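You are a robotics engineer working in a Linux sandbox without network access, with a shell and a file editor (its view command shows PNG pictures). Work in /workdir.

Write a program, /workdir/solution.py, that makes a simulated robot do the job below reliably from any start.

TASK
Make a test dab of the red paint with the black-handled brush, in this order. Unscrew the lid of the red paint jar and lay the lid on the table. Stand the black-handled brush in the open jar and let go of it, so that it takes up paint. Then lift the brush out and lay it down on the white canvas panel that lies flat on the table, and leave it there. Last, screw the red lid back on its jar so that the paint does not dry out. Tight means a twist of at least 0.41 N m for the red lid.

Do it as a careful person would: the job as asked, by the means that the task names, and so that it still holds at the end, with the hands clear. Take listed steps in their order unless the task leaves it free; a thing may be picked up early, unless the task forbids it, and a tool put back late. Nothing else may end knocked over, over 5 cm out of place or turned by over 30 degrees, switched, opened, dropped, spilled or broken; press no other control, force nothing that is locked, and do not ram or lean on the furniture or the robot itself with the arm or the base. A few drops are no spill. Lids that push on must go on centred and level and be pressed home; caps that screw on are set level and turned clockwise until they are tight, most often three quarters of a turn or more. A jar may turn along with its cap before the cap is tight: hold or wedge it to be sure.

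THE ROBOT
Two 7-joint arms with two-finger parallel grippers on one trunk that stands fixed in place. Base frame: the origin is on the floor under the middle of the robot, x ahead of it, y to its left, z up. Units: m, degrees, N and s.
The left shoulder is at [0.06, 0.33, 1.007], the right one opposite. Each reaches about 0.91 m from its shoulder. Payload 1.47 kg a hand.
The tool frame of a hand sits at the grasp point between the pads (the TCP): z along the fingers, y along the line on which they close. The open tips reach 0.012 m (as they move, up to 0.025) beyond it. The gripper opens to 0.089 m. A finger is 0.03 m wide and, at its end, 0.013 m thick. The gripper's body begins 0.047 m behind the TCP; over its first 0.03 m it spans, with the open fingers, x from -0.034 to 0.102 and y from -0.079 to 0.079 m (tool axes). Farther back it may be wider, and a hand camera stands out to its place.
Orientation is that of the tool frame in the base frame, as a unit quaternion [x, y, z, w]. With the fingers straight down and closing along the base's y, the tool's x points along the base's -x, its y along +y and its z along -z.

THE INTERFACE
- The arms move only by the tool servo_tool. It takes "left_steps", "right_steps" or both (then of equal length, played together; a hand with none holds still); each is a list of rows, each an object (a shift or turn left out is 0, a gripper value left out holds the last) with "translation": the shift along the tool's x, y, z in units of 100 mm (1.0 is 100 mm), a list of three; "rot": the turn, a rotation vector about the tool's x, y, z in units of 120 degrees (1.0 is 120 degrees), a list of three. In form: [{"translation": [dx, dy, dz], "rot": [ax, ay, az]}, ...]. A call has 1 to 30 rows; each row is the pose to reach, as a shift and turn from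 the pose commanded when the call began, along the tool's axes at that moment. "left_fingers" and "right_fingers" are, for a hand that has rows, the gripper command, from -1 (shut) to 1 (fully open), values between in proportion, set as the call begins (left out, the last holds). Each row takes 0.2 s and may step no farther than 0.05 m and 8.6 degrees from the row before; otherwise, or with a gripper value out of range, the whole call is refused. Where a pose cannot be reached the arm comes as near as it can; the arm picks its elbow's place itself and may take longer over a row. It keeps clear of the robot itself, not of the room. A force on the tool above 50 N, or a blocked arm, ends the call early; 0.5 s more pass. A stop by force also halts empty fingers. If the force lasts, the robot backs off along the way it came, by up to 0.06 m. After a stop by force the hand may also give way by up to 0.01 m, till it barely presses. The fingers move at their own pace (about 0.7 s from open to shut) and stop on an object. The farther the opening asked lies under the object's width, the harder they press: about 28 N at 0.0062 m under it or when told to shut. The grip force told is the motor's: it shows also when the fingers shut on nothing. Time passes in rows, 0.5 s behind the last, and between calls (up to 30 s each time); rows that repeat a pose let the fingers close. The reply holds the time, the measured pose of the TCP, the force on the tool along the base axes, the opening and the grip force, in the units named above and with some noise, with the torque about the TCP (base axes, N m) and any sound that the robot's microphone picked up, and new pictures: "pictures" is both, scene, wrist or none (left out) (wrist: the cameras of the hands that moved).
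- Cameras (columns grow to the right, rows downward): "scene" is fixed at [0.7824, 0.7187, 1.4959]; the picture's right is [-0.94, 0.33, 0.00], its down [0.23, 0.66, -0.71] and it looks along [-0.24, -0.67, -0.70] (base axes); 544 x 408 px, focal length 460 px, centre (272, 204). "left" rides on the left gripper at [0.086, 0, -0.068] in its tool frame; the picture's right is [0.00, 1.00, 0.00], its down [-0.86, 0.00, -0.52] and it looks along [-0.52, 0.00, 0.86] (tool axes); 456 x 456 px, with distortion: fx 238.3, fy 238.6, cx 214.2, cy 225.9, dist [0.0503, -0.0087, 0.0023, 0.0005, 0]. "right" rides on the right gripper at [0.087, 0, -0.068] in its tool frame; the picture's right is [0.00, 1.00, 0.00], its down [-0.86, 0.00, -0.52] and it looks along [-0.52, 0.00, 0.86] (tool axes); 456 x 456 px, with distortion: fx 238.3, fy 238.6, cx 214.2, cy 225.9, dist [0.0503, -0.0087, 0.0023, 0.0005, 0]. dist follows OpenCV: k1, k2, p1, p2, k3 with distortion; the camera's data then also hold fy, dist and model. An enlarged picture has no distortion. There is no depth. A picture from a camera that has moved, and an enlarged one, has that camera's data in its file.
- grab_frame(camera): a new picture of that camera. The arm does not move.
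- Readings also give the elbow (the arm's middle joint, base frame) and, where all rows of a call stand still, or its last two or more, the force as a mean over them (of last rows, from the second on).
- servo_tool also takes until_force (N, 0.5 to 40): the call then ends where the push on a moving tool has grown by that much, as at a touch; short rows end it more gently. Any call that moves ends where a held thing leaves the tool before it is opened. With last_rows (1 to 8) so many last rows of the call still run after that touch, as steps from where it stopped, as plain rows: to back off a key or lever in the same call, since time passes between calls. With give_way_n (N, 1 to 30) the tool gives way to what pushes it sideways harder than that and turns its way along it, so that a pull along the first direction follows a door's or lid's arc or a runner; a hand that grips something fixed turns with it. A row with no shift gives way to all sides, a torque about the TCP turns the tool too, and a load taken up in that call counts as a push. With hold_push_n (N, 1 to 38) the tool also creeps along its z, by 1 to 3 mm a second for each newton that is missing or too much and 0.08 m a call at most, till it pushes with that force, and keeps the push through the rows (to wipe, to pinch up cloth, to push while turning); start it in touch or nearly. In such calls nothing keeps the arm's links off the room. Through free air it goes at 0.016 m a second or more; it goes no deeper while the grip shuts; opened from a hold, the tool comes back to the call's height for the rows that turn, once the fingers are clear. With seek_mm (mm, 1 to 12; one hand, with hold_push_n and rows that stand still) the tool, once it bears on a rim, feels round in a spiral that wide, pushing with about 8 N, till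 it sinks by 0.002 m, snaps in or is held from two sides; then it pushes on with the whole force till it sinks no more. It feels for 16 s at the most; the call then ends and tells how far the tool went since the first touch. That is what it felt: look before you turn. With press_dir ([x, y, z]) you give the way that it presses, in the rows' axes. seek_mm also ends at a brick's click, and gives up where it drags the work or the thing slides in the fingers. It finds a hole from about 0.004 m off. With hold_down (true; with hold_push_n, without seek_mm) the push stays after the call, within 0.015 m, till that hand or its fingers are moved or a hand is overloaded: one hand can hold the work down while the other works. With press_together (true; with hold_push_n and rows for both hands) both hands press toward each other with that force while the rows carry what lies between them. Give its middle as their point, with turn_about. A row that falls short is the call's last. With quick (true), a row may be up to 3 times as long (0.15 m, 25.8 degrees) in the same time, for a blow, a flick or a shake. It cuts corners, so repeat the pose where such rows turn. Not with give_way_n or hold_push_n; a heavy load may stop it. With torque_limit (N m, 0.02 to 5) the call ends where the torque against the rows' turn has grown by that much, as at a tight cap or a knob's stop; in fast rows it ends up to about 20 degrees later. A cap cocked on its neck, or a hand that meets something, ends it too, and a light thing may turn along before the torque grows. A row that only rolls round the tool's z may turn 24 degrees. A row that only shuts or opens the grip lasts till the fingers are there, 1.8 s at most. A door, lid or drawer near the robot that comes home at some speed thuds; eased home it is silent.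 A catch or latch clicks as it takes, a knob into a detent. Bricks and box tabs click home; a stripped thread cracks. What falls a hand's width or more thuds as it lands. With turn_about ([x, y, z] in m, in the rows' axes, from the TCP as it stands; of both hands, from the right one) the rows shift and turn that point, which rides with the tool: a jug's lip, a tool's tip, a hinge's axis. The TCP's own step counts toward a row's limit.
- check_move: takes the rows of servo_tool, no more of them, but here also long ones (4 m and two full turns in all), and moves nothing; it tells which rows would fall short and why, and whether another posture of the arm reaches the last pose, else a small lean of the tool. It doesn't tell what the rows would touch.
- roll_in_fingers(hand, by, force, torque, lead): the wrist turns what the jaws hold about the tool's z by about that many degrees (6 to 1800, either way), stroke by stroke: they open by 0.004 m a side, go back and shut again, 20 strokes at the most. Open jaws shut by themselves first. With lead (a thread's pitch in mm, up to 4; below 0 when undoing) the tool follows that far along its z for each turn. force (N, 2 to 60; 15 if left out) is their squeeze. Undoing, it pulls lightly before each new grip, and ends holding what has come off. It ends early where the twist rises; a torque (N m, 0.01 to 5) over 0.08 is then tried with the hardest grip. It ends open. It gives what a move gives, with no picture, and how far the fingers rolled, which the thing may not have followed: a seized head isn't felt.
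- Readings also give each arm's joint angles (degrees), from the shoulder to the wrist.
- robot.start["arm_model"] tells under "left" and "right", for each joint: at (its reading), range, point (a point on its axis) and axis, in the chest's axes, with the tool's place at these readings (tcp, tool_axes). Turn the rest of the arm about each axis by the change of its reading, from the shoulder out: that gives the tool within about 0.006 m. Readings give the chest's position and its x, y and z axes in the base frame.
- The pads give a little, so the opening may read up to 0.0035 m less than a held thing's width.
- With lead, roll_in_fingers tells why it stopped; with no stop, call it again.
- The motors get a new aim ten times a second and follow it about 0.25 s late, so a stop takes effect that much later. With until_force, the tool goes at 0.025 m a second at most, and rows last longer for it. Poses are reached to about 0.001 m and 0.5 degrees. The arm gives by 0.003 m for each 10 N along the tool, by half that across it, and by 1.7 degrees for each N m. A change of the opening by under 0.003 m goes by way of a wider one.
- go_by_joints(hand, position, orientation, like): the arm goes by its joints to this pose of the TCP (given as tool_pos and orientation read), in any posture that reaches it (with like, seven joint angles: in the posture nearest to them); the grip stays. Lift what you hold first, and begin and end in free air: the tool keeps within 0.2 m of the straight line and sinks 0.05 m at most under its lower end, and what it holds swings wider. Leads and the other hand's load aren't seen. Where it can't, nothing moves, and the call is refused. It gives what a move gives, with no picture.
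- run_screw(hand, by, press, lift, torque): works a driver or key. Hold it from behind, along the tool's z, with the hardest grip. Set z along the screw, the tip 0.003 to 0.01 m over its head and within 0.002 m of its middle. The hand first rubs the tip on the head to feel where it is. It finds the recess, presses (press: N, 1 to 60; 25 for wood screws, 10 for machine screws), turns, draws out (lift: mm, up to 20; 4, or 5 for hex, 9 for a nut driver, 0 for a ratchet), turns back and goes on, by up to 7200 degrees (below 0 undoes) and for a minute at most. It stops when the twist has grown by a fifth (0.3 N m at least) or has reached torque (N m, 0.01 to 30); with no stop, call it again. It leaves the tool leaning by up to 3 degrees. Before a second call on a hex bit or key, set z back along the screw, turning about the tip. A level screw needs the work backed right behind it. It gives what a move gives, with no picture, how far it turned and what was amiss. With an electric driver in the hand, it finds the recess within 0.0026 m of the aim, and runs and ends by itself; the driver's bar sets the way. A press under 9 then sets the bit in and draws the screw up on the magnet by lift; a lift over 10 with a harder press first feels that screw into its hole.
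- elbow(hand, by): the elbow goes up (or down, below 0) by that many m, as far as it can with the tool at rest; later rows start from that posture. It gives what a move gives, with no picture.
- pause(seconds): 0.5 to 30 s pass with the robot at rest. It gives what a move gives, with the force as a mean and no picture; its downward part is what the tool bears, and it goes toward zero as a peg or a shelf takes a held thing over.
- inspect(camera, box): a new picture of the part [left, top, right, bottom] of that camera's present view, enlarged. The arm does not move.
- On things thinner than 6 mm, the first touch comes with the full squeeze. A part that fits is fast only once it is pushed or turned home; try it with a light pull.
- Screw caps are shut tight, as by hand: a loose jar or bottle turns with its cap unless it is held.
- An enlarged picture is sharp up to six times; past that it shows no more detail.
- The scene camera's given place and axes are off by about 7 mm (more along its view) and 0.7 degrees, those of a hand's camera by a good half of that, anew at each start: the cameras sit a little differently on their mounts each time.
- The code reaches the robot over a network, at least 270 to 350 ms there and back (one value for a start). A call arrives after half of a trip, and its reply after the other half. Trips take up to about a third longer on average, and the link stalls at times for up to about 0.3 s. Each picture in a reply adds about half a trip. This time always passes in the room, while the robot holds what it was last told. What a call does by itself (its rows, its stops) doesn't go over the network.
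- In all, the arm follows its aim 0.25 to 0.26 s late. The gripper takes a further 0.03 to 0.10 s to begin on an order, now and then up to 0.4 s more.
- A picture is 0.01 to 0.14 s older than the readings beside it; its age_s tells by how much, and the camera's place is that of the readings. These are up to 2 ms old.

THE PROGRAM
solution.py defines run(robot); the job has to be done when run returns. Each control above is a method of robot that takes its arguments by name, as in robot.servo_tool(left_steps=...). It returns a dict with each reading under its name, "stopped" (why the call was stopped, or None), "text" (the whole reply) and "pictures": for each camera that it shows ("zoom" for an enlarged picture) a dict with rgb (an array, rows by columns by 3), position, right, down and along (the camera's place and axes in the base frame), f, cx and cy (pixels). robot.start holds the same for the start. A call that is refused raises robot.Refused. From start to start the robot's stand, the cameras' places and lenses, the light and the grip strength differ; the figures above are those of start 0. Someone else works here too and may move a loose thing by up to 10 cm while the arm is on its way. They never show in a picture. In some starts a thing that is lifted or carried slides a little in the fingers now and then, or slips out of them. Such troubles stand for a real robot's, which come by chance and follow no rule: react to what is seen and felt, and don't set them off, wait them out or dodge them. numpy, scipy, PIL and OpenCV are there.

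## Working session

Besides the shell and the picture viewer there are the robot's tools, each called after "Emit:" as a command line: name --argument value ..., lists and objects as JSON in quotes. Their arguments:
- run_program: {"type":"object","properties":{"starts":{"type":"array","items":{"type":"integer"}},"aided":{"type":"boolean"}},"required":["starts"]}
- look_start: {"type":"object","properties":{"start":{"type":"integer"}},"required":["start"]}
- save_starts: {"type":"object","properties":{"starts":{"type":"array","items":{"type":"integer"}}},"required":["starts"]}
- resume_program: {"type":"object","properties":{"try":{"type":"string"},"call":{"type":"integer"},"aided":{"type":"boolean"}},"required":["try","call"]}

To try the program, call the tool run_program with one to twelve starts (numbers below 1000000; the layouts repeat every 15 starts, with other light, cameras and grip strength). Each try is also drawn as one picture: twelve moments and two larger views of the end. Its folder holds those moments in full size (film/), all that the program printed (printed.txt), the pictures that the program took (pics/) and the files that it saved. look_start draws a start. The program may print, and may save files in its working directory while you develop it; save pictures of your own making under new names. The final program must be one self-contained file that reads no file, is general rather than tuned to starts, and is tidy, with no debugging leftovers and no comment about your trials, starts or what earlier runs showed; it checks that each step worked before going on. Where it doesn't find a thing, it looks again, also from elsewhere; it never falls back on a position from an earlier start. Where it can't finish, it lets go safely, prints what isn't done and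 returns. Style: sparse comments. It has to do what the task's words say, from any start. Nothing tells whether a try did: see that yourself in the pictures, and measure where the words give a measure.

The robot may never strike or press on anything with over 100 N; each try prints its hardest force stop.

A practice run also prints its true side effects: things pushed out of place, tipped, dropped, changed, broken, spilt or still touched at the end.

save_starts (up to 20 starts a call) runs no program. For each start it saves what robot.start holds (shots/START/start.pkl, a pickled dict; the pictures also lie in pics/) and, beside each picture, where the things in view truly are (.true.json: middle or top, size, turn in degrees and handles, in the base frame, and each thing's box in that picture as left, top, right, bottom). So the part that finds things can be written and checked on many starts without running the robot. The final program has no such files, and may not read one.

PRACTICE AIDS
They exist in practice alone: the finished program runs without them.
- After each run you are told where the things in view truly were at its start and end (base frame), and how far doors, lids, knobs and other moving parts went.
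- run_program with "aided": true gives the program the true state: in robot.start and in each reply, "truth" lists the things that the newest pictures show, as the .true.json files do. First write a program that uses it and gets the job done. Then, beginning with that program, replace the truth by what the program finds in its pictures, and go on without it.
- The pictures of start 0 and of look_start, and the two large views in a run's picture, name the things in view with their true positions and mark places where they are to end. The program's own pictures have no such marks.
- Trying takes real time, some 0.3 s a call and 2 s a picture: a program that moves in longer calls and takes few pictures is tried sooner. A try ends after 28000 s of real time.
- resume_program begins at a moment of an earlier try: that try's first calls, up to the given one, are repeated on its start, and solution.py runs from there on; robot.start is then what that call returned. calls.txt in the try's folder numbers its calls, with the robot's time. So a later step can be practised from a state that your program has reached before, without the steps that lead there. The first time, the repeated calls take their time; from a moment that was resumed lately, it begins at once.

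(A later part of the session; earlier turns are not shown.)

Emit:
run_program --starts '[1,2,4,5,6,7,8,9,10,11,12,13]' --aided true

```text
start 1: the program ran to its end; ended at 152 s after 100 calls; force stops 0; side effects: none; picture: runs/014_start1/film.png
truly, at the start (base frame, m): jar of red paint middle [0.65, 0.05, 0.781], turned -90.0 degrees; paint brush middle [0.65, 0.2, 0.753], turned -90.0 degrees; small canvas panel middle [0.68, -0.26, 0.752], turned -90.0 degrees; red lid middle [0.65, 0.05, 0.809], turned -90.0 degrees
truly, at the end (base frame, m): jar of red paint middle [0.65, 0.047, 0.781], turned -77.0 degrees; paint brush middle [0.664, 0.07, 0.825], turned -121.0 degrees; small canvas panel middle [0.68, -0.26, 0.752], turned -90.0 degrees; red lid middle [0.545, 0.137, 0.756], turned -135.0 degrees; rinse glass middle [0.935, 0.026, 0.779], turned -105.0 degrees; black turntable middle [0.986, 0.218, 0.813], turned to -0.0 degrees (shut 0.0, open 360.0)
truly, parts that move: black turntable turns from 0 (shut) to 360 (open) degrees: -0 at the start, -0 to -0 on the way, -0 at the end
[-0.0, 0.1, 0.4] Tz=-0.02 q=[-5, 38, 11, 98, 19, 45, -100]  
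[122.9] l [0.6503, 0.2283, 0.8288] az=-90,-20 gap=0.0052 g=27.1 F=[-1.3, -0.6, 0.4] Tz=-0.03 q=[-6, 33, 11, 97, 18, 50, -98]  
      T paint brush [0.65, 0.2, 0.803] -90.0 1
== stand_brush
  in hand [0.0996, 0.0005, 0.0651] [-0.9344, -0.0014, -0.3563]
[124.7] l [0.6491, 0.2283, 0.8996] az=-90,-20 gap=0.0052 g=26.8 F=[0.1, 0.6, 0.4] Tz=0.0 q=[-6, 28, 12, 94, 17, 59, -95]  
      T paint brush [0.649, 0.2, 0.874] -90.0 1
[127.8] l [0.6901, 0.1206, 0.9592] az=-120,40 gap=0.0052 g=27.0 F=[-0.7, 0.0, -0.2] Tz=0.03 q=[32, 40, -1, 70, -41, 76, -77]  
      T paint brush [0.694, 0.127, 0.922] -120.0 59
  in hand [0.1011, 0.0, 0.0609] [-0.9494, -0.0025, -0.3141]
[131.0] l [0.6676, 0.0794, 0.9424] az=-120,40 gap=0.0052 g=26.4 F=[-0.8, -0.9, 0.1] Tz=-0.05 q=[35, 41, 0, 69, -41, 78, -73]  
      T paint brush [0.672, 0.086, 0.905] -120.0 59
[135.5] l [0.6596, 0.0666, 0.8752] az=-120,40 gap=0.0052 g=26.5 F=[0.1, -0.6, 1.2] Tz=-0.02 q=[36, 45, 0, 73, -42, 72, -67]  
      T paint brush [0.664, 0.074, 0.838] -120.0 59
[138.1] l [0.6594, 0.0648, 0.8642] az=-120,40 gap=0.0052 g=26.5 F=[-0.4, -0.6, 0.7] Tz=0.02 q=[36, 46, 0, 73, -42, 72, -66] row 9 (left hand): the force on the tool changed by as much as was asked; the c 
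      T paint brush [0.663, 0.071, 0.828] -120.0 56
  tip [-0.0086, -0.0146, 0.0027]
[139.6] l [0.6595, 0.0647, 0.8645] az=-120,40 gap=0.0298 g=0.0 F=[-0.9, -0.7, -0.4] Tz=-0.02 q=[36, 46, 0, 73, -42, 72, -66]  
      T paint brush [0.664, 0.07, 0.825] -121.0 55
[140.8] l [0.6393, 0.0317, 0.9105] az=-120,40 gap=0.0298 g=0.1 F=[0.2, 1.1, 0.1] Tz=-0.01 q=[40, 45, 1, 68, -41, 79, -67]  
[143.6] l [0.6395, 0.0317, 0.9107] az=-120,40 gap=0.0298 g=0.1 F=[-0.1, 0.1, -0.0] Tz=-0.02 q=[40, 45, 1, 68, -41, 79, -67]  
== take_brush
[147.1] l [0.6051, 0.0899, 0.9258] az=-121,17 gap=0.0499 g=0.0 F=[0.7, -0.2, -0.4] Tz=0.01 q=[23, 26, 8, 91, -23, 65, -80]  
[149.6] l [0.7035, 0.0302, 0.9257] az=-121,17 gap=0.0499 g=0.0 F=[0.1, 0.5, -1.5] Tz=0.03 q=[30, 66, 5, 22, -21, 92, -90]  ['left hand out of reach, approached as far as the arm can: row 6 (row 6: the arm is stretched; short by 0.006 m and 0.0 degrees)']
[150.6] l [0.7037, 0.0305, 0.9264] az=-121,17 gap=0.0499 g=0.0 F=[-0.1, -0.2, 0.4] Tz=0.03 q=[30, 66, 5, 22, -21, 92, -90]  ['left hand out of reach, approached as far as the arm can: row 1 (row 1: the arm is stretched; short by 0.006 m and 0.0 degrees)']
TROUBLE the left hand did not arrive (out of reach)

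start 2: the program ran to its end; ended at 291 s after 185 calls; force stops 0; side effects: none; picture: runs/014_start2/film.png
truly, at the start (base frame, m): jar of red paint middle [0.65, 0.1, 0.781], turned -90.0 degrees; paint brush middle [0.65, 0.25, 0.753], turned -90.0 degrees; small canvas panel middle [0.68, -0.21, 0.752], turned -90.0 degrees; red lid middle [0.65, 0.1, 0.809], turned -90.0 degrees
truly, at the end (base frame, m): jar of red paint middle [0.65, 0.1, 0.781], turned -80.0 degrees; paint brush middle [0.681, -0.209, 0.757], turned -39.0 degrees; small canvas panel middle [0.68, -0.21, 0.752], turned -90.0 degrees; red lid middle [0.65, 0.1, 0.809], turned 9.0 degrees; rinse glass middle [0.935, 0.076, 0.779], turned -105.0 degrees; black turntable middle [0.986, 0.268, 0.813], turned to -0.0 degrees (shut 0.0, open 360.0)
truly, parts that move: black turntable turns from 0 (shut) to 360 (open) degrees: -0 at the start, -0 to -0 on the way, -0 at the end
99, 0.81] 91.0 0
[258.0] l [0.6522, 0.1003, 0.8253] az=30,10 gap=0.0723 g=0.0 F=[-0.6, -0.3, 0.1] Tz=0.01 q=[34, 49, -24, 71, 27, 72, 36]  
      T jar of red paint [0.649, 0.099, 0.781] -78.0 0
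      T red lid [0.649, 0.099, 0.81] 92.0 0
[261.3] l [0.649, 0.1016, 0.8252] az=120,10 gap=0.0723 g=0.1 F=[0.6, 0.5, 0.6] Tz=-0.01 q=[51, 43, -40, 92, 42, 52, 114]  
[263.0] l [0.6487, 0.1017, 0.8252] az=120,10 gap=0.0568 g=27.9 F=[-0.8, -0.6, 0.5] Tz=-0.02 q=[51, 43, -40, 92, 42, 52, 114]  
[267.0] l [0.6509, 0.1015, 0.8247] az=30,10 gap=0.0568 g=27.3 F=[-0.3, -0.1, 0.9] Tz=-0.28 q=[34, 47, -25, 75, 29, 69, 50] row 16 (left hand): the torque grew by the amount asked; the commanded pose is  
      T red lid [0.649, 0.1, 0.809] 18.0 0
[268.3] l [0.6513, 0.1015, 0.8248] az=44,10 gap=0.0568 g=28.0 F=[-0.1, 0.6, -0.3] Tz=0.26 q=[34, 47, -24, 74, 28, 69, 49]  
  twist 0.26 -0.25
[269.5] l [0.6517, 0.1016, 0.8245] az=41,10 gap=0.0568 g=27.8 F=[-0.6, 0.2, 0.0] Tz=0.42 q=[34, 48, -24, 74, 28, 70, 47]  
      T red lid [0.65, 0.1, 0.809] 15.0 0
  twist 0.42 -0.46
[270.8] l [0.6521, 0.1007, 0.8247] az=39,10 gap=0.0568 g=28.3 F=[-1.3, -0.6, 0.4] Tz=0.46 q=[34, 48, -24, 73, 28, 70, 45]  
      T red lid [0.65, 0.099, 0.809] 12.0 0
  twist 0.46 -0.47
[272.0] l [0.6519, 0.1009, 0.8246] az=36,10 gap=0.0568 g=27.2 F=[0.1, -0.4, -0.4] Tz=0.51 q=[33, 48, -23, 72, 27, 71, 43]  
  twist 0.51 -0.51
[274.0] l [0.6519, 0.1002, 0.8246] az=34,10 gap=0.0568 g=27.4 F=[1.0, 1.5, 1.2] Tz=0.63 q=[33, 48, -23, 72, 26, 71, 42]  
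      T jar of red paint [0.65, 0.099, 0.781] -81.0 0
      T red lid [0.65, 0.099, 0.809] 8.0 0
  twist 0.63 -0.61
[276.0] l [0.6517, 0.1003, 0.8244] az=34,10 gap=0.0721 g=0.0 F=[0.0, 0.2, -0.2] Tz=0.02 q=[33, 48, -23, 72, 26, 71, 41]  
[278.5] l [0.6513, 0.103, 0.8779] az=75,10 gap=0.0721 g=0.0 F=[0.4, 0.4, -0.7] Tz=0.0 q=[39, 40, -30, 80, 31, 67, 77]  
[280.9] l [0.6533, 0.1041, 0.9501] az=75,10 gap=0.0721 g=0.0 F=[0.2, 1.2, 0.9] Tz=0.0 q=[37, 37, -30, 73, 29, 76, 80]  
[282.4] r [0.6466, 0.0898, 0.7797] az=75,-71 gap=0.0881 g=0.1 F=[-0.1, -0.0, 0.1] Tz=-0.01 q=[34, 54, -12, 90, 118, 57, -141]  
[284.4] r [0.6266, 0.0215, 0.7859] az=75,-71 gap=0.0881 g=0.1 F=[0.2, 0.3, 0.0] Tz=0.04 q=[30, 46, -14, 102, 115, 63, -145]  
[286.7] r [0.6116, -0.0351, 0.9533] az=75,-71 gap=0.0881 g=0.1 F=[0.2, 0.3, 0.4] Tz=0.02 q=[29, 21, -18, 114, 99, 61, -130]  
[289.7] r [0.4045, -0.4915, 1.0503] az=90,0 gap=0.0881 g=0.1 F=[-0.1, -0.5, 0.6] Tz=-0.04 q=[-23, -19, -2, 122, 0, 77, -115]

start 4: the program ran to its end; ended at 161 s after 101 calls; force stops 0; side effects: none; picture: runs/014_start4/film.png
truly, at the start (base frame, m): jar of red paint middle [0.65, 0.05, 0.781], turned -90.0 degrees; paint brush middle [0.65, 0.2, 0.753], turned -90.0 degrees; small canvas panel middle [0.68, -0.26, 0.752], turned -90.0 degrees; red lid middle [0.65, 0.05, 0.809], turned -90.0 degrees
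truly, at the end (base frame, m): jar of red paint middle [0.65, 0.046, 0.781], turned -77.0 degrees; paint brush middle [0.664, 0.069, 0.825], turned -121.0 degrees; small canvas panel middle [0.68, -0.26, 0.752], turned -90.0 degrees; red lid middle [0.546, 0.137, 0.756], turned -135.0 degrees; rinse glass middle [0.935, 0.026, 0.779], turned -105.0 degrees; black turntable middle [0.986, 0.218, 0.813], turned to -0.0 degrees (shut 0.0, open 360.0)
truly, parts that move: black turntable turns from 0 (shut) to 360 (open) degrees: -0 at the start, -0 to -0 on the way, -0 at the end
,-20 gap=0.005 g=25.8 F=[0.2, 0.1, 0.3] Tz=0.02 q=[-6, 39, 12, 98, 18, 45, -100]  
[130.8] l [0.6498, 0.229, 0.8297] az=-90,-20 gap=0.005 g=26.0 F=[-0.5, 0.7, -0.4] Tz=0.04 q=[-7, 33, 12, 97, 17, 50, -98]  
      T paint brush [0.65, 0.2, 0.804] -90.0 1
== stand_brush
  in hand [0.1, -0.0006, 0.0656] [-0.9329, 0.0022, -0.3602]
[132.7] l [0.6484, 0.2296, 0.8995] az=-90,-20 gap=0.005 g=26.5 F=[-0.2, -1.2, -0.3] Tz=0.01 q=[-8, 28, 13, 94, 17, 59, -95]  
      T paint brush [0.648, 0.201, 0.874] -90.0 1
[135.8] l [0.6913, 0.12, 0.9593] az=-120,40 gap=0.005 g=26.3 F=[0.5, 0.3, 0.1] Tz=-0.03 q=[31, 40, 0, 69, -42, 76, -77]  
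      T paint brush [0.695, 0.127, 0.922] -120.0 59
  in hand [0.1007, 0.0004, 0.0621] [-0.9457, -0.0003, -0.3251]
[139.3] l [0.6682, 0.079, 0.9424] az=-120,40 gap=0.005 g=26.6 F=[0.4, 0.5, 0.4] Tz=-0.03 q=[35, 42, 1, 69, -41, 78, -72]  
      T paint brush [0.672, 0.086, 0.905] -120.0 59
[144.1] l [0.6602, 0.0647, 0.877] az=-120,40 gap=0.005 g=26.5 F=[-0.4, -0.1, 0.3] Tz=0.0 q=[36, 46, 1, 72, -42, 73, -67]  
      T paint brush [0.664, 0.072, 0.839] -120.0 59
[146.5] l [0.66, 0.0638, 0.8655] az=-120,40 gap=0.005 g=26.2 F=[0.6, 0.9, -1.4] Tz=0.04 q=[36, 46, 1, 72, -43, 72, -66] row 8 (left hand): the force on the tool changed by as much as was asked; the c 
      T paint brush [0.664, 0.07, 0.828] -120.0 58
  tip [-0.0088, -0.0146, 0.0033]
[147.6] l [0.66, 0.0636, 0.8659] az=-120,40 gap=0.0301 g=0.1 F=[0.2, 0.1, 0.3] Tz=0.0 q=[36, 46, 1, 72, -43, 72, -66]  
      T paint brush [0.664, 0.069, 0.825] -121.0 54
[148.9] l [0.641, 0.0316, 0.9121] az=-120,40 gap=0.0301 g=0.0 F=[0.4, 1.4, -0.1] Tz=0.01 q=[39, 45, 2, 67, -41, 80, -68]  
[151.8] l [0.6409, 0.0311, 0.9123] az=-120,40 gap=0.0301 g=0.1 F=[-0.1, 0.2, -0.2] Tz=0.03 q=[39, 45, 2, 67, -41, 80, -68]  
== take_brush
[155.6] l [0.6069, 0.0895, 0.9269] az=-121,16 gap=0.0502 g=0.1 F=[-1.4, -0.4, -0.7] Tz=-0.01 q=[22, 26, 9, 90, -22, 66, -81]  
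[158.2] l [0.703, 0.0316, 0.9264] az=-121,16 gap=0.0502 g=0.0 F=[0.4, 0.4, -1.6] Tz=0.01 q=[29, 67, 6, 22, -21, 92, -90]  ['left hand out of reach, approached as far as the arm can: row 6 (row 6: the arm is stretched; short by 0.007 m and 0.0 degrees)']
[159.5] l [0.7033, 0.0314, 0.927] az=-121,16 gap=0.0502 g=0.0 F=[-0.4, -0.1, 0.6] Tz=-0.03 q=[29, 66, 6, 22, -21, 92, -90]  ['left hand out of reach, approached as far as the arm can: row 1 (row 1: the arm is stretched; short by 0.007 m and 0.0 degrees)']
TROUBLE the left hand did not arrive (out of reach)

start 5: the program ran to its end; ended at 332 s after 204 calls; force stops 0; side effects: none; picture: runs/014_start5/film.png
truly, at the start (base frame, m): jar of red paint middle [0.65, 0.1, 0.781], turned -90.0 degrees; paint brush middle [0.65, 0.25, 0.753], turned -90.0 degrees; small canvas panel middle [0.68, -0.21, 0.752], turned -90.0 degrees; red lid middle [0.65, 0.1, 0.809], turned -90.0 degrees
truly, at the end (base frame, m): jar of red paint middle [0.646, 0.1, 0.781], turned -78.0 degrees; paint brush middle [0.679, -0.21, 0.757], turned -39.0 degrees; small canvas panel middle [0.68, -0.21, 0.752], turned -90.0 degrees; red lid middle [0.646, 0.1, 0.809], turned 32.0 degrees; rinse glass middle [0.935, 0.076, 0.779], turned -105.0 degrees
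truly, parts that move: black turntable turns from 0 (shut) to 360 (open) degrees: -0 at the start, -0 to -0 on the way, -0 at the end
9, 77, 25, 66, 54]  
      T red lid [0.648, 0.102, 0.81] 51.0 2
  twist 0.06 -0.08
[304.8] l [0.6527, 0.108, 0.8206] az=47,10 gap=0.0572 g=28.1 F=[-3.4, -1.3, -0.3] Tz=0.04 q=[30, 46, -19, 76, 25, 66, 52]  
  twist 0.04 -0.07
[306.1] l [0.6531, 0.1076, 0.8205] az=44,10 gap=0.0572 g=27.5 F=[-3.7, -2.1, 0.5] Tz=0.04 q=[30, 46, -18, 75, 24, 67, 50]  
      T red lid [0.648, 0.102, 0.81] 46.0 2
  twist 0.04 -0.11
[307.3] l [0.6534, 0.1074, 0.8204] az=42,10 gap=0.0572 g=27.3 F=[-2.9, -0.8, 0.5] Tz=0.05 q=[31, 47, -20, 75, 25, 68, 48]  
  twist 0.05 -0.07
[308.6] l [0.6536, 0.1074, 0.8204] az=39,10 gap=0.0572 g=28.0 F=[-4.3, -3.2, 1.0] Tz=0.07 q=[30, 47, -19, 74, 24, 68, 45]  
      T red lid [0.648, 0.102, 0.81] 41.0 2
  twist 0.07 -0.1
[309.8] l [0.6538, 0.1071, 0.8204] az=37,10 gap=0.0572 g=27.7 F=[-2.5, -1.6, -0.1] Tz=0.11 q=[30, 47, -19, 73, 24, 69, 43]  
  twist 0.11 -0.13
[311.1] l [0.6541, 0.1069, 0.8205] az=34,10 gap=0.0572 g=28.2 F=[-1.8, -1.2, -0.5] Tz=0.15 q=[30, 48, -18, 72, 23, 70, 41]  
      T red lid [0.648, 0.102, 0.81] 36.0 2
  twist 0.15 -0.18
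[312.4] l [0.6542, 0.1066, 0.8205] az=32,10 gap=0.0572 g=28.5 F=[-3.7, -1.8, 0.4] Tz=0.11 q=[29, 48, -18, 72, 23, 70, 39]  
  twist 0.11 -0.15
[313.6] l [0.6544, 0.1068, 0.8205] az=29,10 gap=0.0572 g=27.7 F=[-3.4, -1.8, -0.2] Tz=0.22 q=[29, 48, -18, 71, 22, 70, 37]  
      T red lid [0.648, 0.103, 0.81] 31.0 2
  twist 0.22 -0.23
[315.9] l [0.6542, 0.107, 0.8206] az=29,10 gap=0.0721 g=0.0 F=[-0.9, -0.2, 0.3] Tz=-0.02 q=[29, 48, -17, 72, 23, 70, 37]  
[318.5] l [0.6501, 0.1059, 0.8788] az=75,10 gap=0.0721 g=0.1 F=[-0.4, 0.1, -0.8] Tz=0.01 q=[36, 38, -26, 81, 28, 66, 78]  
[321.0] l [0.649, 0.1077, 0.9502] az=75,10 gap=0.0721 g=0.2 F=[-0.3, -1.3, -0.8] Tz=-0.01 q=[35, 35, -26, 75, 25, 75, 81]  
[322.1] l [0.651, 0.1023, 0.9505] az=75,10 gap=0.0721 g=0.0 F=[-1.7, 0.0, 0.3] Tz=0.0 q=[35, 36, -26, 74, 26, 75, 81]  
[323.7] r [0.6433, 0.0908, 0.7795] az=75,-71 gap=0.0882 g=0.1 F=[0.2, -0.1, -0.2] Tz=0.03 q=[34, 54, -12, 91, 118, 58, -141]  
      T jar of red paint [0.646, 0.1, 0.781] -78.0 0
      T red lid [0.646, 0.1, 0.809] 32.0 0
[325.8] r [0.6241, 0.0237, 0.7845] az=75,-71 gap=0.0888 g=0.0 F=[-0.2, -0.4, -0.3] Tz=0.0 q=[30, 47, -14, 102, 115, 64, -145]  
[328.1] r [0.6077, -0.0342, 0.955] az=75,-71 gap=0.0888 g=0.0 F=[-0.1, -0.4, -0.4] Tz=0.0 q=[29, 21, -18, 115, 99, 63, -131]  
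[331.1] r [0.4041, -0.4905, 1.0501] az=90,0 gap=0.0888 g=0.0 F=[-0.6, 0.2, 1.0] Tz=0.01 q=[-21, -19, -3, 123, -1, 77, -114]

start 6: the program ran to its end; ended at 317 s after 197 calls; force stops 0; side effects: none; picture: runs/014_start6/film.png
truly, at the start (base frame, m): jar of red paint middle [0.65, 0.15, 0.781], turned -90.0 degrees; paint brush middle [0.65, 0.3, 0.753], turned -90.0 degrees; small canvas panel middle [0.68, -0.16, 0.752], turned -90.0 degrees; red lid middle [0.65, 0.15, 0.809], turned -90.0 degrees
truly, at the end (base frame, m): jar of red paint middle [0.648, 0.142, 0.781], turned 7.0 degrees; paint brush middle [0.683, -0.158, 0.757], turned -39.0 degrees; small canvas panel middle [0.681, -0.16, 0.752], turned -90.0 degrees; red lid middle [0.648, 0.142, 0.809], turned -170.0 degrees; rinse glass middle [0.935, 0.126, 0.779], turned -105.0 degrees; black turntable middle [0.986, 0.318, 0.813], turned to -0.0 degrees (shut 0.0, open 360.0)
truly, parts that move: black turntable turns from 0 (shut) to 360 (open) degrees: -0 at the start, -0 to -0 on the way, -0 at the end
1 g=0.1 F=[1.2, 0.0, 0.1] Tz=0.01 q=[51, 42, -44, 96, 45, 53, 108]  
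[280.7] l [0.6469, 0.144, 0.8265] az=120,10 gap=0.0573 g=27.5 F=[-0.0, 0.0, -0.0] Tz=0.01 q=[51, 42, -44, 96, 45, 53, 108]  
[285.2] l [0.65, 0.1427, 0.8259] az=30,10 gap=0.0573 g=27.8 F=[0.2, 0.8, 2.6] Tz=0.03 q=[34, 46, -28, 77, 28, 70, 31]  
      T red lid [0.648, 0.141, 0.81] -87.0 0
[286.4] l [0.6502, 0.1422, 0.8245] az=30,10 gap=0.0715 g=0.0 F=[0.0, 0.1, 0.6] Tz=-0.03 q=[34, 46, -28, 77, 28, 70, 31]  
[289.7] l [0.6468, 0.1443, 0.8252] az=120,10 gap=0.0715 g=0.1 F=[0.2, 0.6, -0.3] Tz=0.01 q=[51, 42, -44, 96, 45, 53, 108]  
[291.4] l [0.647, 0.1441, 0.8254] az=120,10 gap=0.057 g=27.4 F=[0.1, 0.1, 0.1] Tz=0.04 q=[51, 42, -44, 96, 45, 53, 108]  
[295.5] l [0.6497, 0.1433, 0.8249] az=30,10 gap=0.057 g=28.0 F=[-0.6, 0.6, 1.2] Tz=-0.37 q=[36, 46, -30, 79, 32, 69, 41] row 17 (left hand): the torque grew by the amount asked; the commanded pose is  
      T red lid [0.648, 0.142, 0.809] -163.0 0
[296.8] l [0.6505, 0.1431, 0.8249] az=41,10 gap=0.057 g=27.2 F=[-0.7, 0.2, 0.8] Tz=0.24 q=[36, 46, -30, 79, 32, 69, 40]  
  twist 0.24 -0.29
[298.1] l [0.6507, 0.143, 0.8249] az=38,10 gap=0.057 g=27.8 F=[-0.5, -0.4, -0.8] Tz=0.47 q=[35, 46, -30, 78, 31, 70, 39]  
      T red lid [0.649, 0.141, 0.809] -166.0 0
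  twist 0.47 -0.46
[299.3] l [0.6508, 0.1429, 0.8248] az=36,10 gap=0.057 g=27.7 F=[0.5, -0.5, 0.1] Tz=0.52 q=[35, 46, -29, 78, 30, 70, 37]  
      T red lid [0.649, 0.141, 0.809] -169.0 0
  twist 0.52 -0.53
[300.6] l [0.6509, 0.1428, 0.8248] az=33,10 gap=0.057 g=27.9 F=[0.5, 0.5, 0.2] Tz=0.59 q=[35, 47, -29, 77, 30, 70, 35]  
  twist 0.59 -0.6
[301.8] l [0.6507, 0.1426, 0.8249] az=33,10 gap=0.0712 g=0.0 F=[0.0, 0.3, 0.0] Tz=0.0 q=[35, 46, -29, 78, 30, 70, 34]  
[304.3] l [0.6481, 0.1443, 0.8777] az=75,10 gap=0.0712 g=0.0 F=[0.0, 0.1, 0.3] Tz=0.01 q=[41, 38, -36, 85, 35, 67, 71]  
[306.6] l [0.6457, 0.1453, 0.95] az=75,10 gap=0.0712 g=0.0 F=[0.1, 0.7, -0.8] Tz=0.01 q=[42, 35, -40, 80, 32, 76, 74]  
[308.0] r [0.6453, 0.1309, 0.7805] az=75,-71 gap=0.0883 g=0.0 F=[0.2, 0.1, 0.0] Tz=-0.01 q=[36, 56, -10, 85, 119, 52, -139]  
[310.1] r [0.6263, 0.0645, 0.7859] az=75,-71 gap=0.0883 g=0.0 F=[0.4, 0.1, -0.4] Tz=-0.06 q=[32, 48, -11, 98, 117, 58, -144]  
[312.3] r [0.6093, 0.0067, 0.9549] az=75,-71 gap=0.0883 g=0.1 F=[-0.3, -0.1, 1.0] Tz=0.03 q=[31, 22, -15, 112, 102, 57, -130]  
[315.3] r [0.4038, -0.4906, 1.0502] az=90,0 gap=0.0883 g=0.0 F=[0.2, -0.8, 0.7] Tz=0.01 q=[-23, -20, -2, 123, 0, 76, -114]

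start 7: the program ran to its end; ended at 282 s after 184 calls; force stops 0; side effects: none; picture: runs/014_start7/film.png
truly, at the start (base frame, m): jar of red paint middle [0.65, 0.05, 0.781], turned -90.0 degrees; paint brush middle [0.65, 0.2, 0.753], turned -90.0 degrees; small canvas panel middle [0.68, -0.26, 0.752], turned -90.0 degrees; red lid middle [0.65, 0.05, 0.809], turned -90.0 degrees
truly, at the end (base frame, m): jar of red paint middle [0.649, 0.049, 0.781], turned -80.0 degrees; paint brush middle [0.683, -0.26, 0.757], turned -39.0 degrees; small canvas panel middle [0.68, -0.261, 0.752], turned -90.0 degrees; red lid middle [0.649, 0.049, 0.809], turned 8.0 degrees; rinse glass middle [0.935, 0.026, 0.779], turned -105.0 degrees; black turntable middle [0.986, 0.218, 0.813], turned to -0.0 degrees (shut 0.0, open 360.0)
truly, parts that move: black turntable turns from 0 (shut) to 360 (open) degrees: -0 at the start, -0 to -0 on the way, -0 at the end
489, 0.8259] az=30,11 gap=0.0717 g=0.1 F=[-0.4, 0.2, 0.4] Tz=-0.02 q=[30, 53, -14, 62, 20, 74, 44]  
[253.1] l [0.6475, 0.0509, 0.8267] az=120,11 gap=0.0717 g=0.0 F=[0.6, 0.3, 0.3] Tz=-0.02 q=[48, 42, -31, 89, 35, 50, 123]  
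[255.0] l [0.6478, 0.0513, 0.8268] az=120,11 gap=0.0567 g=28.1 F=[-0.1, 0.3, 0.1] Tz=0.01 q=[48, 42, -31, 89, 35, 50, 123]  
[259.1] l [0.651, 0.0503, 0.8262] az=30,11 gap=0.0567 g=27.6 F=[0.7, 1.1, 0.7] Tz=-0.3 q=[31, 50, -15, 68, 23, 69, 58] row 16 (left hand): the torque grew by the amount asked; the commanded pose is  
      T red lid [0.649, 0.048, 0.809] 20.0 0
[260.3] l [0.6516, 0.0502, 0.8261] az=44,11 gap=0.0567 g=27.9 F=[-0.6, 0.7, -0.7] Tz=0.3 q=[31, 50, -15, 67, 23, 70, 57]  
  twist 0.3 -0.25
[261.6] l [0.6518, 0.0502, 0.8261] az=41,11 gap=0.0567 g=27.9 F=[-0.4, 0.3, 0.0] Tz=0.44 q=[31, 50, -14, 66, 22, 71, 55]  
      T red lid [0.65, 0.048, 0.809] 16.0 0
  twist 0.44 -0.44
[262.8] l [0.6518, 0.0501, 0.8261] az=39,11 gap=0.0567 g=27.6 F=[-0.4, -0.4, -0.3] Tz=0.52 q=[31, 51, -14, 66, 22, 71, 53]  
  twist 0.52 -0.5
[264.0] l [0.652, 0.0501, 0.8261] az=36,11 gap=0.0567 g=27.9 F=[-0.8, -0.3, 0.1] Tz=0.48 q=[30, 51, -14, 64, 21, 72, 51]  
      T red lid [0.65, 0.048, 0.809] 11.0 0
  twist 0.48 -0.48
[265.2] l [0.6526, 0.0493, 0.8261] az=34,11 gap=0.0567 g=27.4 F=[-1.7, 0.9, 0.9] Tz=0.56 q=[30, 52, -13, 63, 20, 73, 49]  
      T jar of red paint [0.65, 0.048, 0.781] -81.0 0
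  twist 0.56 -0.62
[266.4] l [0.6525, 0.0495, 0.8261] az=31,11 gap=0.0567 g=27.4 F=[-1.5, 0.4, 1.6] Tz=0.66 q=[30, 52, -13, 63, 20, 74, 47]  
      T red lid [0.65, 0.048, 0.809] 7.0 0
  twist 0.66 -0.67
[267.6] l [0.6524, 0.0488, 0.8257] az=31,11 gap=0.0721 g=0.1 F=[-0.6, 0.2, 0.8] Tz=-0.02 q=[30, 52, -13, 62, 20, 74, 46]  
[270.1] l [0.6495, 0.0517, 0.8774] az=75,10 gap=0.0721 g=0.0 F=[0.0, 0.1, 0.7] Tz=-0.02 q=[36, 41, -21, 76, 26, 66, 85]  
[272.4] l [0.6496, 0.0511, 0.95] az=75,10 gap=0.0721 g=0.0 F=[0.3, -0.5, 0.6] Tz=0.01 q=[35, 39, -21, 68, 24, 76, 88]  
[273.8] r [0.6464, 0.0383, 0.781] az=75,-71 gap=0.0884 g=0.1 F=[0.2, 0.3, 0.0] Tz=-0.01 q=[31, 51, -14, 96, 115, 62, -142]  
[275.9] r [0.6277, -0.0297, 0.7853] az=75,-71 gap=0.0884 g=0.1 F=[0.7, -0.2, 0.5] Tz=0.0 q=[26, 45, -16, 106, 111, 68, -146]  
[278.1] r [0.6106, -0.0859, 0.9552] az=75,-71 gap=0.0884 g=0.1 F=[0.1, -0.6, -0.3] Tz=0.02 q=[26, 19, -21, 116, 95, 67, -131]  
[281.0] r [0.404, -0.4911, 1.0495] az=90,0 gap=0.0884 g=0.1 F=[0.3, 0.1, 0.0] Tz=0.01 q=[-23, -19, -2, 123, 0, 77, -115]

start 8: the program ran to its end; ended at 286 s after 185 calls; force stops 0; side effects: none; picture: runs/014_start8/film.png
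truly, at the start (base frame, m): jar of red paint middle [0.65, 0.1, 0.781], turned -90.0 degrees; paint brush middle [0.65, 0.25, 0.753], turned -90.0 degrees; small canvas panel middle [0.68, -0.21, 0.752], turned -90.0 degrees; red lid middle [0.65, 0.1, 0.809], turned -90.0 degrees
truly, at the end (base frame, m): jar of red paint middle [0.65, 0.095, 0.781], turned -79.0 degrees; paint brush middle [0.681, -0.209, 0.757], turned -39.0 degrees; small canvas panel middle [0.681, -0.21, 0.752], turned -90.0 degrees; red lid middle [0.65, 0.095, 0.809], turned 7.0 degrees
truly, parts that move: black turntable turns from 0 (shut) to 360 (open) degrees: -0 at the start, -0 to -0 on the way, -0 at the end
8.1 F=[0.5, -0.5, 2.2] Tz=0.03 q=[33, 50, -23, 70, 26, 73, 37]  
      T red lid [0.65, 0.095, 0.81] 91.0 0
[253.8] l [0.6531, 0.0972, 0.8249] az=30,10 gap=0.0723 g=0.2 F=[0.0, 0.2, 0.6] Tz=0.0 q=[33, 50, -23, 70, 26, 72, 37]  
[257.2] l [0.6476, 0.0987, 0.8257] az=120,10 gap=0.0723 g=0.0 F=[-0.1, -0.6, -0.5] Tz=0.0 q=[52, 43, -41, 93, 43, 52, 114]  
[259.1] l [0.6479, 0.0989, 0.8264] az=120,10 gap=0.057 g=27.0 F=[0.0, 0.0, -0.1] Tz=0.0 q=[52, 43, -41, 93, 43, 52, 114]  
[263.2] l [0.6529, 0.0973, 0.8258] az=30,10 gap=0.057 g=27.6 F=[0.5, 1.1, 1.5] Tz=-0.35 q=[36, 48, -27, 74, 30, 69, 49] row 16 (left hand): the torque grew by the amount asked; the commanded pose is  
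      T red lid [0.65, 0.094, 0.809] 16.0 0
[264.5] l [0.654, 0.0981, 0.8257] az=43,10 gap=0.057 g=27.7 F=[-1.5, -1.6, 1.9] Tz=0.29 q=[36, 48, -26, 74, 30, 69, 48]  
  twist 0.29 -0.32
[265.7] l [0.6541, 0.0984, 0.8257] az=41,10 gap=0.057 g=27.4 F=[-1.5, -0.3, 3.5] Tz=0.46 q=[35, 48, -26, 73, 30, 70, 46]  
      T red lid [0.651, 0.095, 0.809] 13.0 0
  twist 0.46 -0.44
[267.0] l [0.6544, 0.0981, 0.8257] az=38,10 gap=0.057 g=28.1 F=[-1.9, -0.8, 3.5] Tz=0.52 q=[35, 49, -25, 72, 29, 71, 44]  
      T red lid [0.651, 0.095, 0.809] 10.0 0
  twist 0.52 -0.52
[268.3] l [0.6551, 0.0974, 0.8257] az=36,10 gap=0.057 g=27.4 F=[-1.1, 0.3, 0.5] Tz=0.49 q=[34, 49, -25, 71, 28, 71, 42]  
      T jar of red paint [0.651, 0.095, 0.781] -80.0 0
  twist 0.49 -0.51
[269.5] l [0.6549, 0.0969, 0.8257] az=33,10 gap=0.057 g=28.1 F=[-1.2, 1.3, -0.8] Tz=0.62 q=[34, 49, -25, 71, 28, 72, 41]  
      T red lid [0.651, 0.094, 0.809] 6.0 0
  twist 0.62 -0.65
[270.8] l [0.6543, 0.0962, 0.8258] az=33,10 gap=0.0719 g=0.0 F=[-0.2, 0.3, -0.4] Tz=-0.01 q=[34, 49, -24, 71, 28, 72, 40]  
[273.2] l [0.652, 0.0986, 0.8778] az=75,10 gap=0.0719 g=0.0 F=[-0.1, -0.2, -0.7] Tz=0.06 q=[40, 41, -32, 80, 33, 67, 77]  
[275.7] l [0.6499, 0.0989, 0.9516] az=75,10 gap=0.0719 g=0.0 F=[0.3, -0.7, 0.0] Tz=-0.04 q=[40, 37, -32, 74, 30, 76, 80]  
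[277.2] r [0.6475, 0.0847, 0.7804] az=75,-71 gap=0.0884 g=0.1 F=[-0.1, -0.1, -0.2] Tz=0.05 q=[34, 53, -12, 91, 117, 58, -140]  
[279.3] r [0.6292, 0.0164, 0.7852] az=75,-71 gap=0.0884 g=0.1 F=[-1.1, 0.7, -1.3] Tz=0.01 q=[29, 47, -14, 102, 114, 64, -145]  
[281.5] r [0.6116, -0.0408, 0.9561] az=75,-71 gap=0.0884 g=0.0 F=[-0.5, 0.0, -0.7] Tz=-0.02 q=[28, 20, -18, 114, 98, 62, -130]  
[284.5] r [0.4041, -0.4909, 1.0502] az=90,0 gap=0.0884 g=0.1 F=[-0.8, 0.3, 0.2] Tz=-0.04 q=[-22, -19, -3, 123, -1, 77, -114]

start 9: the program ran to its end; ended at 292 s after 187 calls; force stops 0; side effects: none; picture: runs/014_start9/film.png
truly, at the start (base frame, m): jar of red paint middle [0.65, 0.15, 0.781], turned -90.0 degrees; paint brush middle [0.65, 0.3, 0.753], turned -90.0 degrees; small canvas panel middle [0.68, -0.16, 0.752], turned -90.0 degrees; red lid middle [0.65, 0.15, 0.809], turned -90.0 degrees
truly, at the end (base frame, m): jar of red paint middle [0.65, 0.147, 0.781], turned -80.0 degrees; paint brush middle [0.68, -0.16, 0.757], turned -39.0 degrees; small canvas panel middle [0.68, -0.161, 0.752], turned -90.0 degrees; red lid middle [0.65, 0.147, 0.809], turned 5.0 degrees; rinse glass middle [0.935, 0.126, 0.779], turned -105.0 degrees; black turntable middle [0.986, 0.318, 0.813], turned to -0.0 degrees (shut 0.0, open 360.0)
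truly, parts that move: black turntable turns from 0 (shut) to 360 (open) degrees: -0 at the start, -0 to -0 on the way, -0 at the end
.1481, 0.8249] az=30,10 gap=0.0723 g=0.1 F=[0.4, 0.3, 0.2] Tz=-0.03 q=[34, 48, -30, 75, 30, 73, 30]  
[260.6] l [0.6489, 0.1499, 0.8251] az=120,10 gap=0.0723 g=0.0 F=[0.4, -0.2, 0.6] Tz=0.0 q=[52, 43, -47, 96, 48, 54, 106]  
[262.3] l [0.6487, 0.1494, 0.8247] az=120,10 gap=0.0573 g=27.9 F=[-0.0, 0.3, -0.0] Tz=-0.02 q=[52, 43, -46, 96, 48, 54, 106]  
[266.4] l [0.6516, 0.1491, 0.8242] az=30,10 gap=0.0573 g=27.8 F=[0.2, 0.0, -0.3] Tz=-0.36 q=[37, 47, -33, 79, 34, 70, 43] row 16 (left hand): the torque grew by the amount asked; the commanded pose is  
      T red lid [0.65, 0.147, 0.809] 17.0 0
[267.7] l [0.652, 0.1491, 0.8242] az=44,10 gap=0.0573 g=27.3 F=[1.1, 0.3, 0.0] Tz=0.38 q=[36, 47, -33, 79, 34, 70, 42]  
  twist 0.38 -0.35
[269.0] l [0.6525, 0.149, 0.824] az=41,10 gap=0.0573 g=27.3 F=[0.6, 0.6, 0.3] Tz=0.4 q=[36, 47, -32, 78, 33, 70, 40]  
      T red lid [0.65, 0.147, 0.809] 13.0 0
  twist 0.4 -0.43
[271.1] l [0.6524, 0.1486, 0.824] az=39,10 gap=0.0573 g=28.2 F=[1.1, 1.3, -0.4] Tz=0.47 q=[36, 47, -32, 77, 33, 71, 38]  
      T red lid [0.65, 0.147, 0.809] 10.0 0
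  twist 0.47 -0.44
[272.3] l [0.6523, 0.1482, 0.8243] az=36,10 gap=0.0573 g=27.8 F=[0.9, 2.1, 0.7] Tz=0.53 q=[35, 47, -31, 77, 32, 71, 36]  
      T jar of red paint [0.65, 0.147, 0.781] -81.0 0
  twist 0.53 -0.57
[273.6] l [0.6521, 0.1482, 0.8243] az=34,10 gap=0.0573 g=27.7 F=[1.1, 0.6, -0.2] Tz=0.56 q=[35, 48, -31, 76, 32, 72, 34]  
      T red lid [0.65, 0.147, 0.809] 6.0 0
  twist 0.56 -0.58
[274.8] l [0.6523, 0.1479, 0.8242] az=31,10 gap=0.0573 g=28.0 F=[1.4, 1.6, -0.2] Tz=0.63 q=[35, 48, -31, 76, 31, 72, 32]  
  twist 0.63 -0.62
[276.8] l [0.6518, 0.1486, 0.8243] az=31,10 gap=0.0719 g=0.1 F=[0.2, 0.0, 0.1] Tz=-0.01 q=[35, 48, -30, 76, 31, 72, 31]  
[279.3] l [0.6504, 0.1507, 0.8788] az=75,10 gap=0.0719 g=0.0 F=[-0.4, -0.1, 1.2] Tz=-0.03 q=[42, 40, -40, 84, 37, 69, 70]  
[281.8] l [0.6499, 0.1499, 0.9508] az=75,10 gap=0.0719 g=0.1 F=[-0.4, 0.0, 0.3] Tz=-0.01 q=[42, 36, -41, 78, 34, 77, 73]  
[283.3] r [0.6468, 0.1363, 0.7811] az=75,-71 gap=0.0887 g=0.0 F=[0.1, -0.1, -0.1] Tz=0.0 q=[37, 57, -10, 84, 119, 52, -138]  
[285.3] r [0.628, 0.0695, 0.7861] az=75,-71 gap=0.0887 g=0.0 F=[0.3, -0.5, 0.3] Tz=-0.01 q=[33, 49, -11, 98, 117, 58, -144]  
[287.7] r [0.6114, 0.0113, 0.9561] az=75,-71 gap=0.0887 g=0.1 F=[-1.0, 0.2, -0.3] Tz=0.01 q=[32, 22, -15, 111, 102, 57, -130]  
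[290.7] r [0.4042, -0.4906, 1.0504] az=90,0 gap=0.0887 g=0.1 F=[0.1, 0.0, 0.2] Tz=0.0 q=[-22, -19, -2, 123, -1, 77, -114]

start 10: the program ran to its end; ended at 291 s after 184 calls; force stops 0; side effects: none; picture: runs/014_start10/film.png
truly, at the start (base frame, m): jar of red paint middle [0.65, 0.05, 0.781], turned -90.0 degrees; paint brush middle [0.65, 0.2, 0.753], turned -90.0 degrees; small canvas panel middle [0.68, -0.26, 0.752], turned -90.0 degrees; red lid middle [0.65, 0.05, 0.809], turned -90.0 degrees
truly, at the end (base frame, m): jar of red paint middle [0.649, 0.046, 0.781], turned -79.0 degrees; paint brush middle [0.682, -0.259, 0.757], turned -39.0 degrees; small canvas panel middle [0.68, -0.26, 0.752], turned -90.0 degrees; red lid middle [0.649, 0.046, 0.809], turned 7.0 degrees; rinse glass middle [0.935, 0.026, 0.779], turned -105.0 degrees
truly, parts that move: black turntable turns from 0 (shut) to 360 (open) degrees: -0 at the start, -0 to -0 on the way, -0 at the end
3, -18, 62, 23, 74, 44]  
[260.7] l [0.6474, 0.0499, 0.8247] az=120,10 gap=0.0722 g=0.1 F=[0.5, 0.4, 0.9] Tz=0.01 q=[51, 44, -36, 87, 39, 52, 121]  
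[262.7] l [0.6473, 0.0498, 0.8249] az=120,10 gap=0.0568 g=27.3 F=[0.0, -0.1, 0.1] Tz=-0.01 q=[51, 44, -36, 87, 39, 52, 121]  
[266.8] l [0.6513, 0.048, 0.8245] az=30,10 gap=0.0568 g=27.7 F=[0.7, 0.6, -0.1] Tz=-0.25 q=[35, 50, -20, 68, 26, 70, 57] row 16 (left hand): the torque grew by the amount asked; the commanded pose is  
      T jar of red paint [0.649, 0.045, 0.781] -78.0 0
      T red lid [0.649, 0.045, 0.809] 19.0 0
[268.1] l [0.6518, 0.0481, 0.8245] az=44,10 gap=0.0568 g=27.4 F=[0.7, -0.3, 0.4] Tz=0.32 q=[35, 50, -20, 68, 26, 70, 56]  
  twist 0.32 -0.28
[269.3] l [0.6518, 0.0481, 0.8246] az=41,10 gap=0.0568 g=27.5 F=[0.2, -0.1, -1.0] Tz=0.41 q=[34, 51, -20, 67, 26, 71, 54]  
      T red lid [0.649, 0.045, 0.809] 15.0 0
  twist 0.41 -0.43
[270.6] l [0.6521, 0.0481, 0.8245] az=39,10 gap=0.0568 g=27.4 F=[0.8, -2.1, 0.0] Tz=0.51 q=[34, 51, -19, 66, 25, 71, 52]  
  twist 0.51 -0.45
[271.9] l [0.6524, 0.0481, 0.8244] az=36,10 gap=0.0568 g=27.6 F=[-0.5, 0.6, -0.4] Tz=0.55 q=[34, 52, -19, 65, 24, 72, 50]  
      T red lid [0.649, 0.046, 0.809] 10.0 0
  twist 0.55 -0.55
[273.1] l [0.6524, 0.0481, 0.8244] az=34,10 gap=0.0568 g=27.7 F=[-0.3, 0.2, 0.7] Tz=0.57 q=[33, 52, -18, 64, 24, 73, 48]  
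  twist 0.57 -0.64
[274.4] l [0.6526, 0.048, 0.8244] az=31,10 gap=0.0568 g=27.6 F=[-0.6, -0.7, -0.3] Tz=0.68 q=[33, 53, -18, 63, 23, 73, 46]  
      T jar of red paint [0.649, 0.046, 0.781] -81.0 0
      T red lid [0.649, 0.046, 0.809] 6.0 0
  twist 0.68 -0.69
[275.6] l [0.6526, 0.0478, 0.8244] az=31,10 gap=0.0722 g=0.1 F=[-0.3, 0.2, 0.3] Tz=-0.01 q=[33, 53, -18, 63, 23, 74, 45]  
[278.1] l [0.6497, 0.0486, 0.8786] az=75,10 gap=0.0722 g=0.0 F=[0.2, -1.4, 0.3] Tz=-0.03 q=[39, 43, -25, 74, 29, 68, 84]  
[280.5] l [0.6488, 0.0485, 0.95] az=75,10 gap=0.0722 g=0.0 F=[-0.1, 0.1, -0.8] Tz=-0.05 q=[38, 40, -26, 67, 27, 77, 87]  
[281.9] r [0.6461, 0.0355, 0.7807] az=75,-71 gap=0.0884 g=0.0 F=[0.2, 0.2, -0.2] Tz=-0.02 q=[30, 50, -14, 96, 115, 62, -142]  
[284.0] r [0.6273, -0.032, 0.7849] az=75,-71 gap=0.0884 g=0.0 F=[-1.1, -0.1, -0.3] Tz=0.05 q=[26, 45, -16, 106, 111, 68, -146]  
[286.3] r [0.6098, -0.0897, 0.9569] az=75,-71 gap=0.0884 g=0.0 F=[-0.3, 0.7, 0.9] Tz=0.01 q=[25, 19, -21, 117, 95, 67, -131]  
[289.4] r [0.4045, -0.4911, 1.0499] az=90,0 gap=0.0884 g=0.0 F=[-0.9, -0.7, -1.2] Tz=-0.02 q=[-23, -19, -2, 123, 0, 77, -115]

start 11: the program ran to its end; ended at 292 s after 186 calls; force stops 0; side effects: none; picture: runs/014_start11/film.png
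truly, at the start (base frame, m): jar of red paint middle [0.65, 0.1, 0.781], turned -90.0 degrees; paint brush middle [0.65, 0.25, 0.753], turned -90.0 degrees; small canvas panel middle [0.68, -0.21, 0.752], turned -90.0 degrees; red lid middle [0.65, 0.1, 0.809], turned -90.0 degrees
truly, at the end (base frame, m): jar of red paint middle [0.649, 0.095, 0.781], turned -79.0 degrees; paint brush middle [0.682, -0.21, 0.757], turned -39.0 degrees; small canvas panel middle [0.68, -0.211, 0.752], turned -90.0 degrees; red lid middle [0.649, 0.095, 0.809], turned 8.0 degrees; rinse glass middle [0.935, 0.076, 0.779], turned -105.0 degrees
truly, parts that move: black turntable turns from 0 (shut) to 360 (open) degrees: -0 at the start, -0 to -0 on the way, -0 at the end
0.0575 g=27.9 F=[-1.1, 0.6, 2.9] Tz=0.03 q=[34, 50, -24, 70, 27, 73, 36]  
      T red lid [0.649, 0.094, 0.81] 91.0 0
[260.8] l [0.6513, 0.0957, 0.8243] az=30,10 gap=0.0726 g=0.2 F=[-0.4, -0.1, 0.4] Tz=0.0 q=[34, 50, -24, 70, 27, 73, 36]  
[264.1] l [0.6482, 0.0971, 0.8249] az=120,10 gap=0.0726 g=0.0 F=[0.5, 0.6, 0.2] Tz=-0.01 q=[51, 43, -40, 92, 43, 52, 114]  
[266.0] l [0.6475, 0.0964, 0.825] az=120,10 gap=0.0565 g=27.4 F=[-0.1, -0.1, 0.1] Tz=-0.01 q=[51, 43, -40, 92, 43, 52, 114]  
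[270.1] l [0.65, 0.0965, 0.8244] az=30,10 gap=0.0565 g=27.6 F=[-0.9, 0.4, -0.1] Tz=-0.29 q=[36, 48, -26, 74, 30, 70, 50] row 16 (left hand): the torque grew by the amount asked; the commanded pose is  
      T red lid [0.649, 0.095, 0.809] 17.0 0
[271.5] l [0.6504, 0.0964, 0.8244] az=43,10 gap=0.0565 g=28.1 F=[-0.6, -0.4, -0.2] Tz=0.34 q=[36, 48, -26, 74, 30, 69, 48]  
  twist 0.34 -0.38
[272.8] l [0.6505, 0.0963, 0.8244] az=41,10 gap=0.0565 g=28.0 F=[0.1, -0.1, 0.1] Tz=0.4 q=[35, 48, -26, 73, 30, 70, 47]  
      T jar of red paint [0.649, 0.095, 0.781] -79.0 0
      T red lid [0.649, 0.095, 0.809] 14.0 0
  twist 0.4 -0.4
[274.1] l [0.65, 0.096, 0.8244] az=38,10 gap=0.0565 g=28.2 F=[0.5, 0.7, 0.8] Tz=0.49 q=[35, 48, -25, 73, 29, 70, 44]  
      T red lid [0.648, 0.095, 0.809] 11.0 0
  twist 0.49 -0.45
[275.3] l [0.6504, 0.0957, 0.8243] az=36,10 gap=0.0565 g=27.7 F=[1.4, -0.5, 0.1] Tz=0.57 q=[35, 49, -25, 72, 28, 71, 43]  
  twist 0.57 -0.53
[276.5] l [0.6508, 0.0956, 0.8243] az=33,10 gap=0.0565 g=27.7 F=[-0.4, -1.0, -0.2] Tz=0.6 q=[34, 49, -25, 71, 28, 72, 41]  
      T red lid [0.649, 0.094, 0.809] 7.0 0
  twist 0.6 -0.57
[277.8] l [0.6501, 0.096, 0.8244] az=33,10 gap=0.0719 g=0.2 F=[-0.1, 0.1, -0.3] Tz=0.01 q=[34, 49, -24, 71, 27, 72, 40]  
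[280.2] l [0.6487, 0.097, 0.8786] az=75,10 gap=0.0719 g=0.1 F=[-0.8, -0.7, 0.2] Tz=0.0 q=[41, 40, -32, 81, 33, 67, 77]  
[282.6] l [0.6483, 0.0975, 0.9498] az=75,10 gap=0.0719 g=0.1 F=[-0.2, 0.5, -0.3] Tz=-0.01 q=[40, 37, -32, 74, 30, 76, 80]  
[284.0] r [0.6459, 0.0851, 0.7806] az=75,-71 gap=0.0884 g=0.2 F=[-0.0, 0.1, 0.0] Tz=0.01 q=[33, 53, -12, 91, 117, 57, -140]  
[286.0] r [0.6281, 0.0169, 0.7852] az=75,-71 gap=0.0884 g=0.0 F=[1.0, 0.1, 0.9] Tz=0.01 q=[29, 47, -13, 102, 114, 63, -145]  
[288.3] r [0.6125, -0.0403, 0.9556] az=75,-71 gap=0.0884 g=0.2 F=[-0.9, -0.1, 0.0] Tz=0.03 q=[28, 21, -18, 114, 98, 62, -130]  
[291.3] r [0.4048, -0.49, 1.05] az=90,0 gap=0.0889 g=0.1 F=[0.6, 0.5, 0.0] Tz=-0.01 q=[-23, -19, -1, 123, 0, 76, -115]

start 12: the program ran to its end; ended at 311 s after 186 calls; force stops 0; side effects: none; picture: runs/014_start12/film.png
truly, at the start (base frame, m): jar of red paint middle [0.65, 0.1, 0.781], turned -90.0 degrees; paint brush middle [0.65, 0.25, 0.753], turned -90.0 degrees; small canvas panel middle [0.68, -0.21, 0.752], turned -90.0 degrees; red lid middle [0.65, 0.1, 0.809], turned -90.0 degrees
truly, at the end (base frame, m): jar of red paint middle [0.647, 0.097, 0.781], turned -79.0 degrees; paint brush middle [0.681, -0.209, 0.757], turned -39.0 degrees; small canvas panel middle [0.68, -0.211, 0.752], turned -90.0 degrees; red lid middle [0.647, 0.097, 0.809], turned 7.0 degrees; rinse glass middle [0.935, 0.076, 0.779], turned -105.0 degrees; black turntable middle [0.986, 0.268, 0.813], turned to -0.0 degrees (shut 0.0, open 360.0)
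truly, parts that move: black turntable turns from 0 (shut) to 360 (open) degrees: -0 at the start, -0 to -0 on the way, -0 at the end

      T jar of red paint [0.648, 0.096, 0.781] -77.0 1
      T red lid [0.648, 0.096, 0.81] 90.0 1
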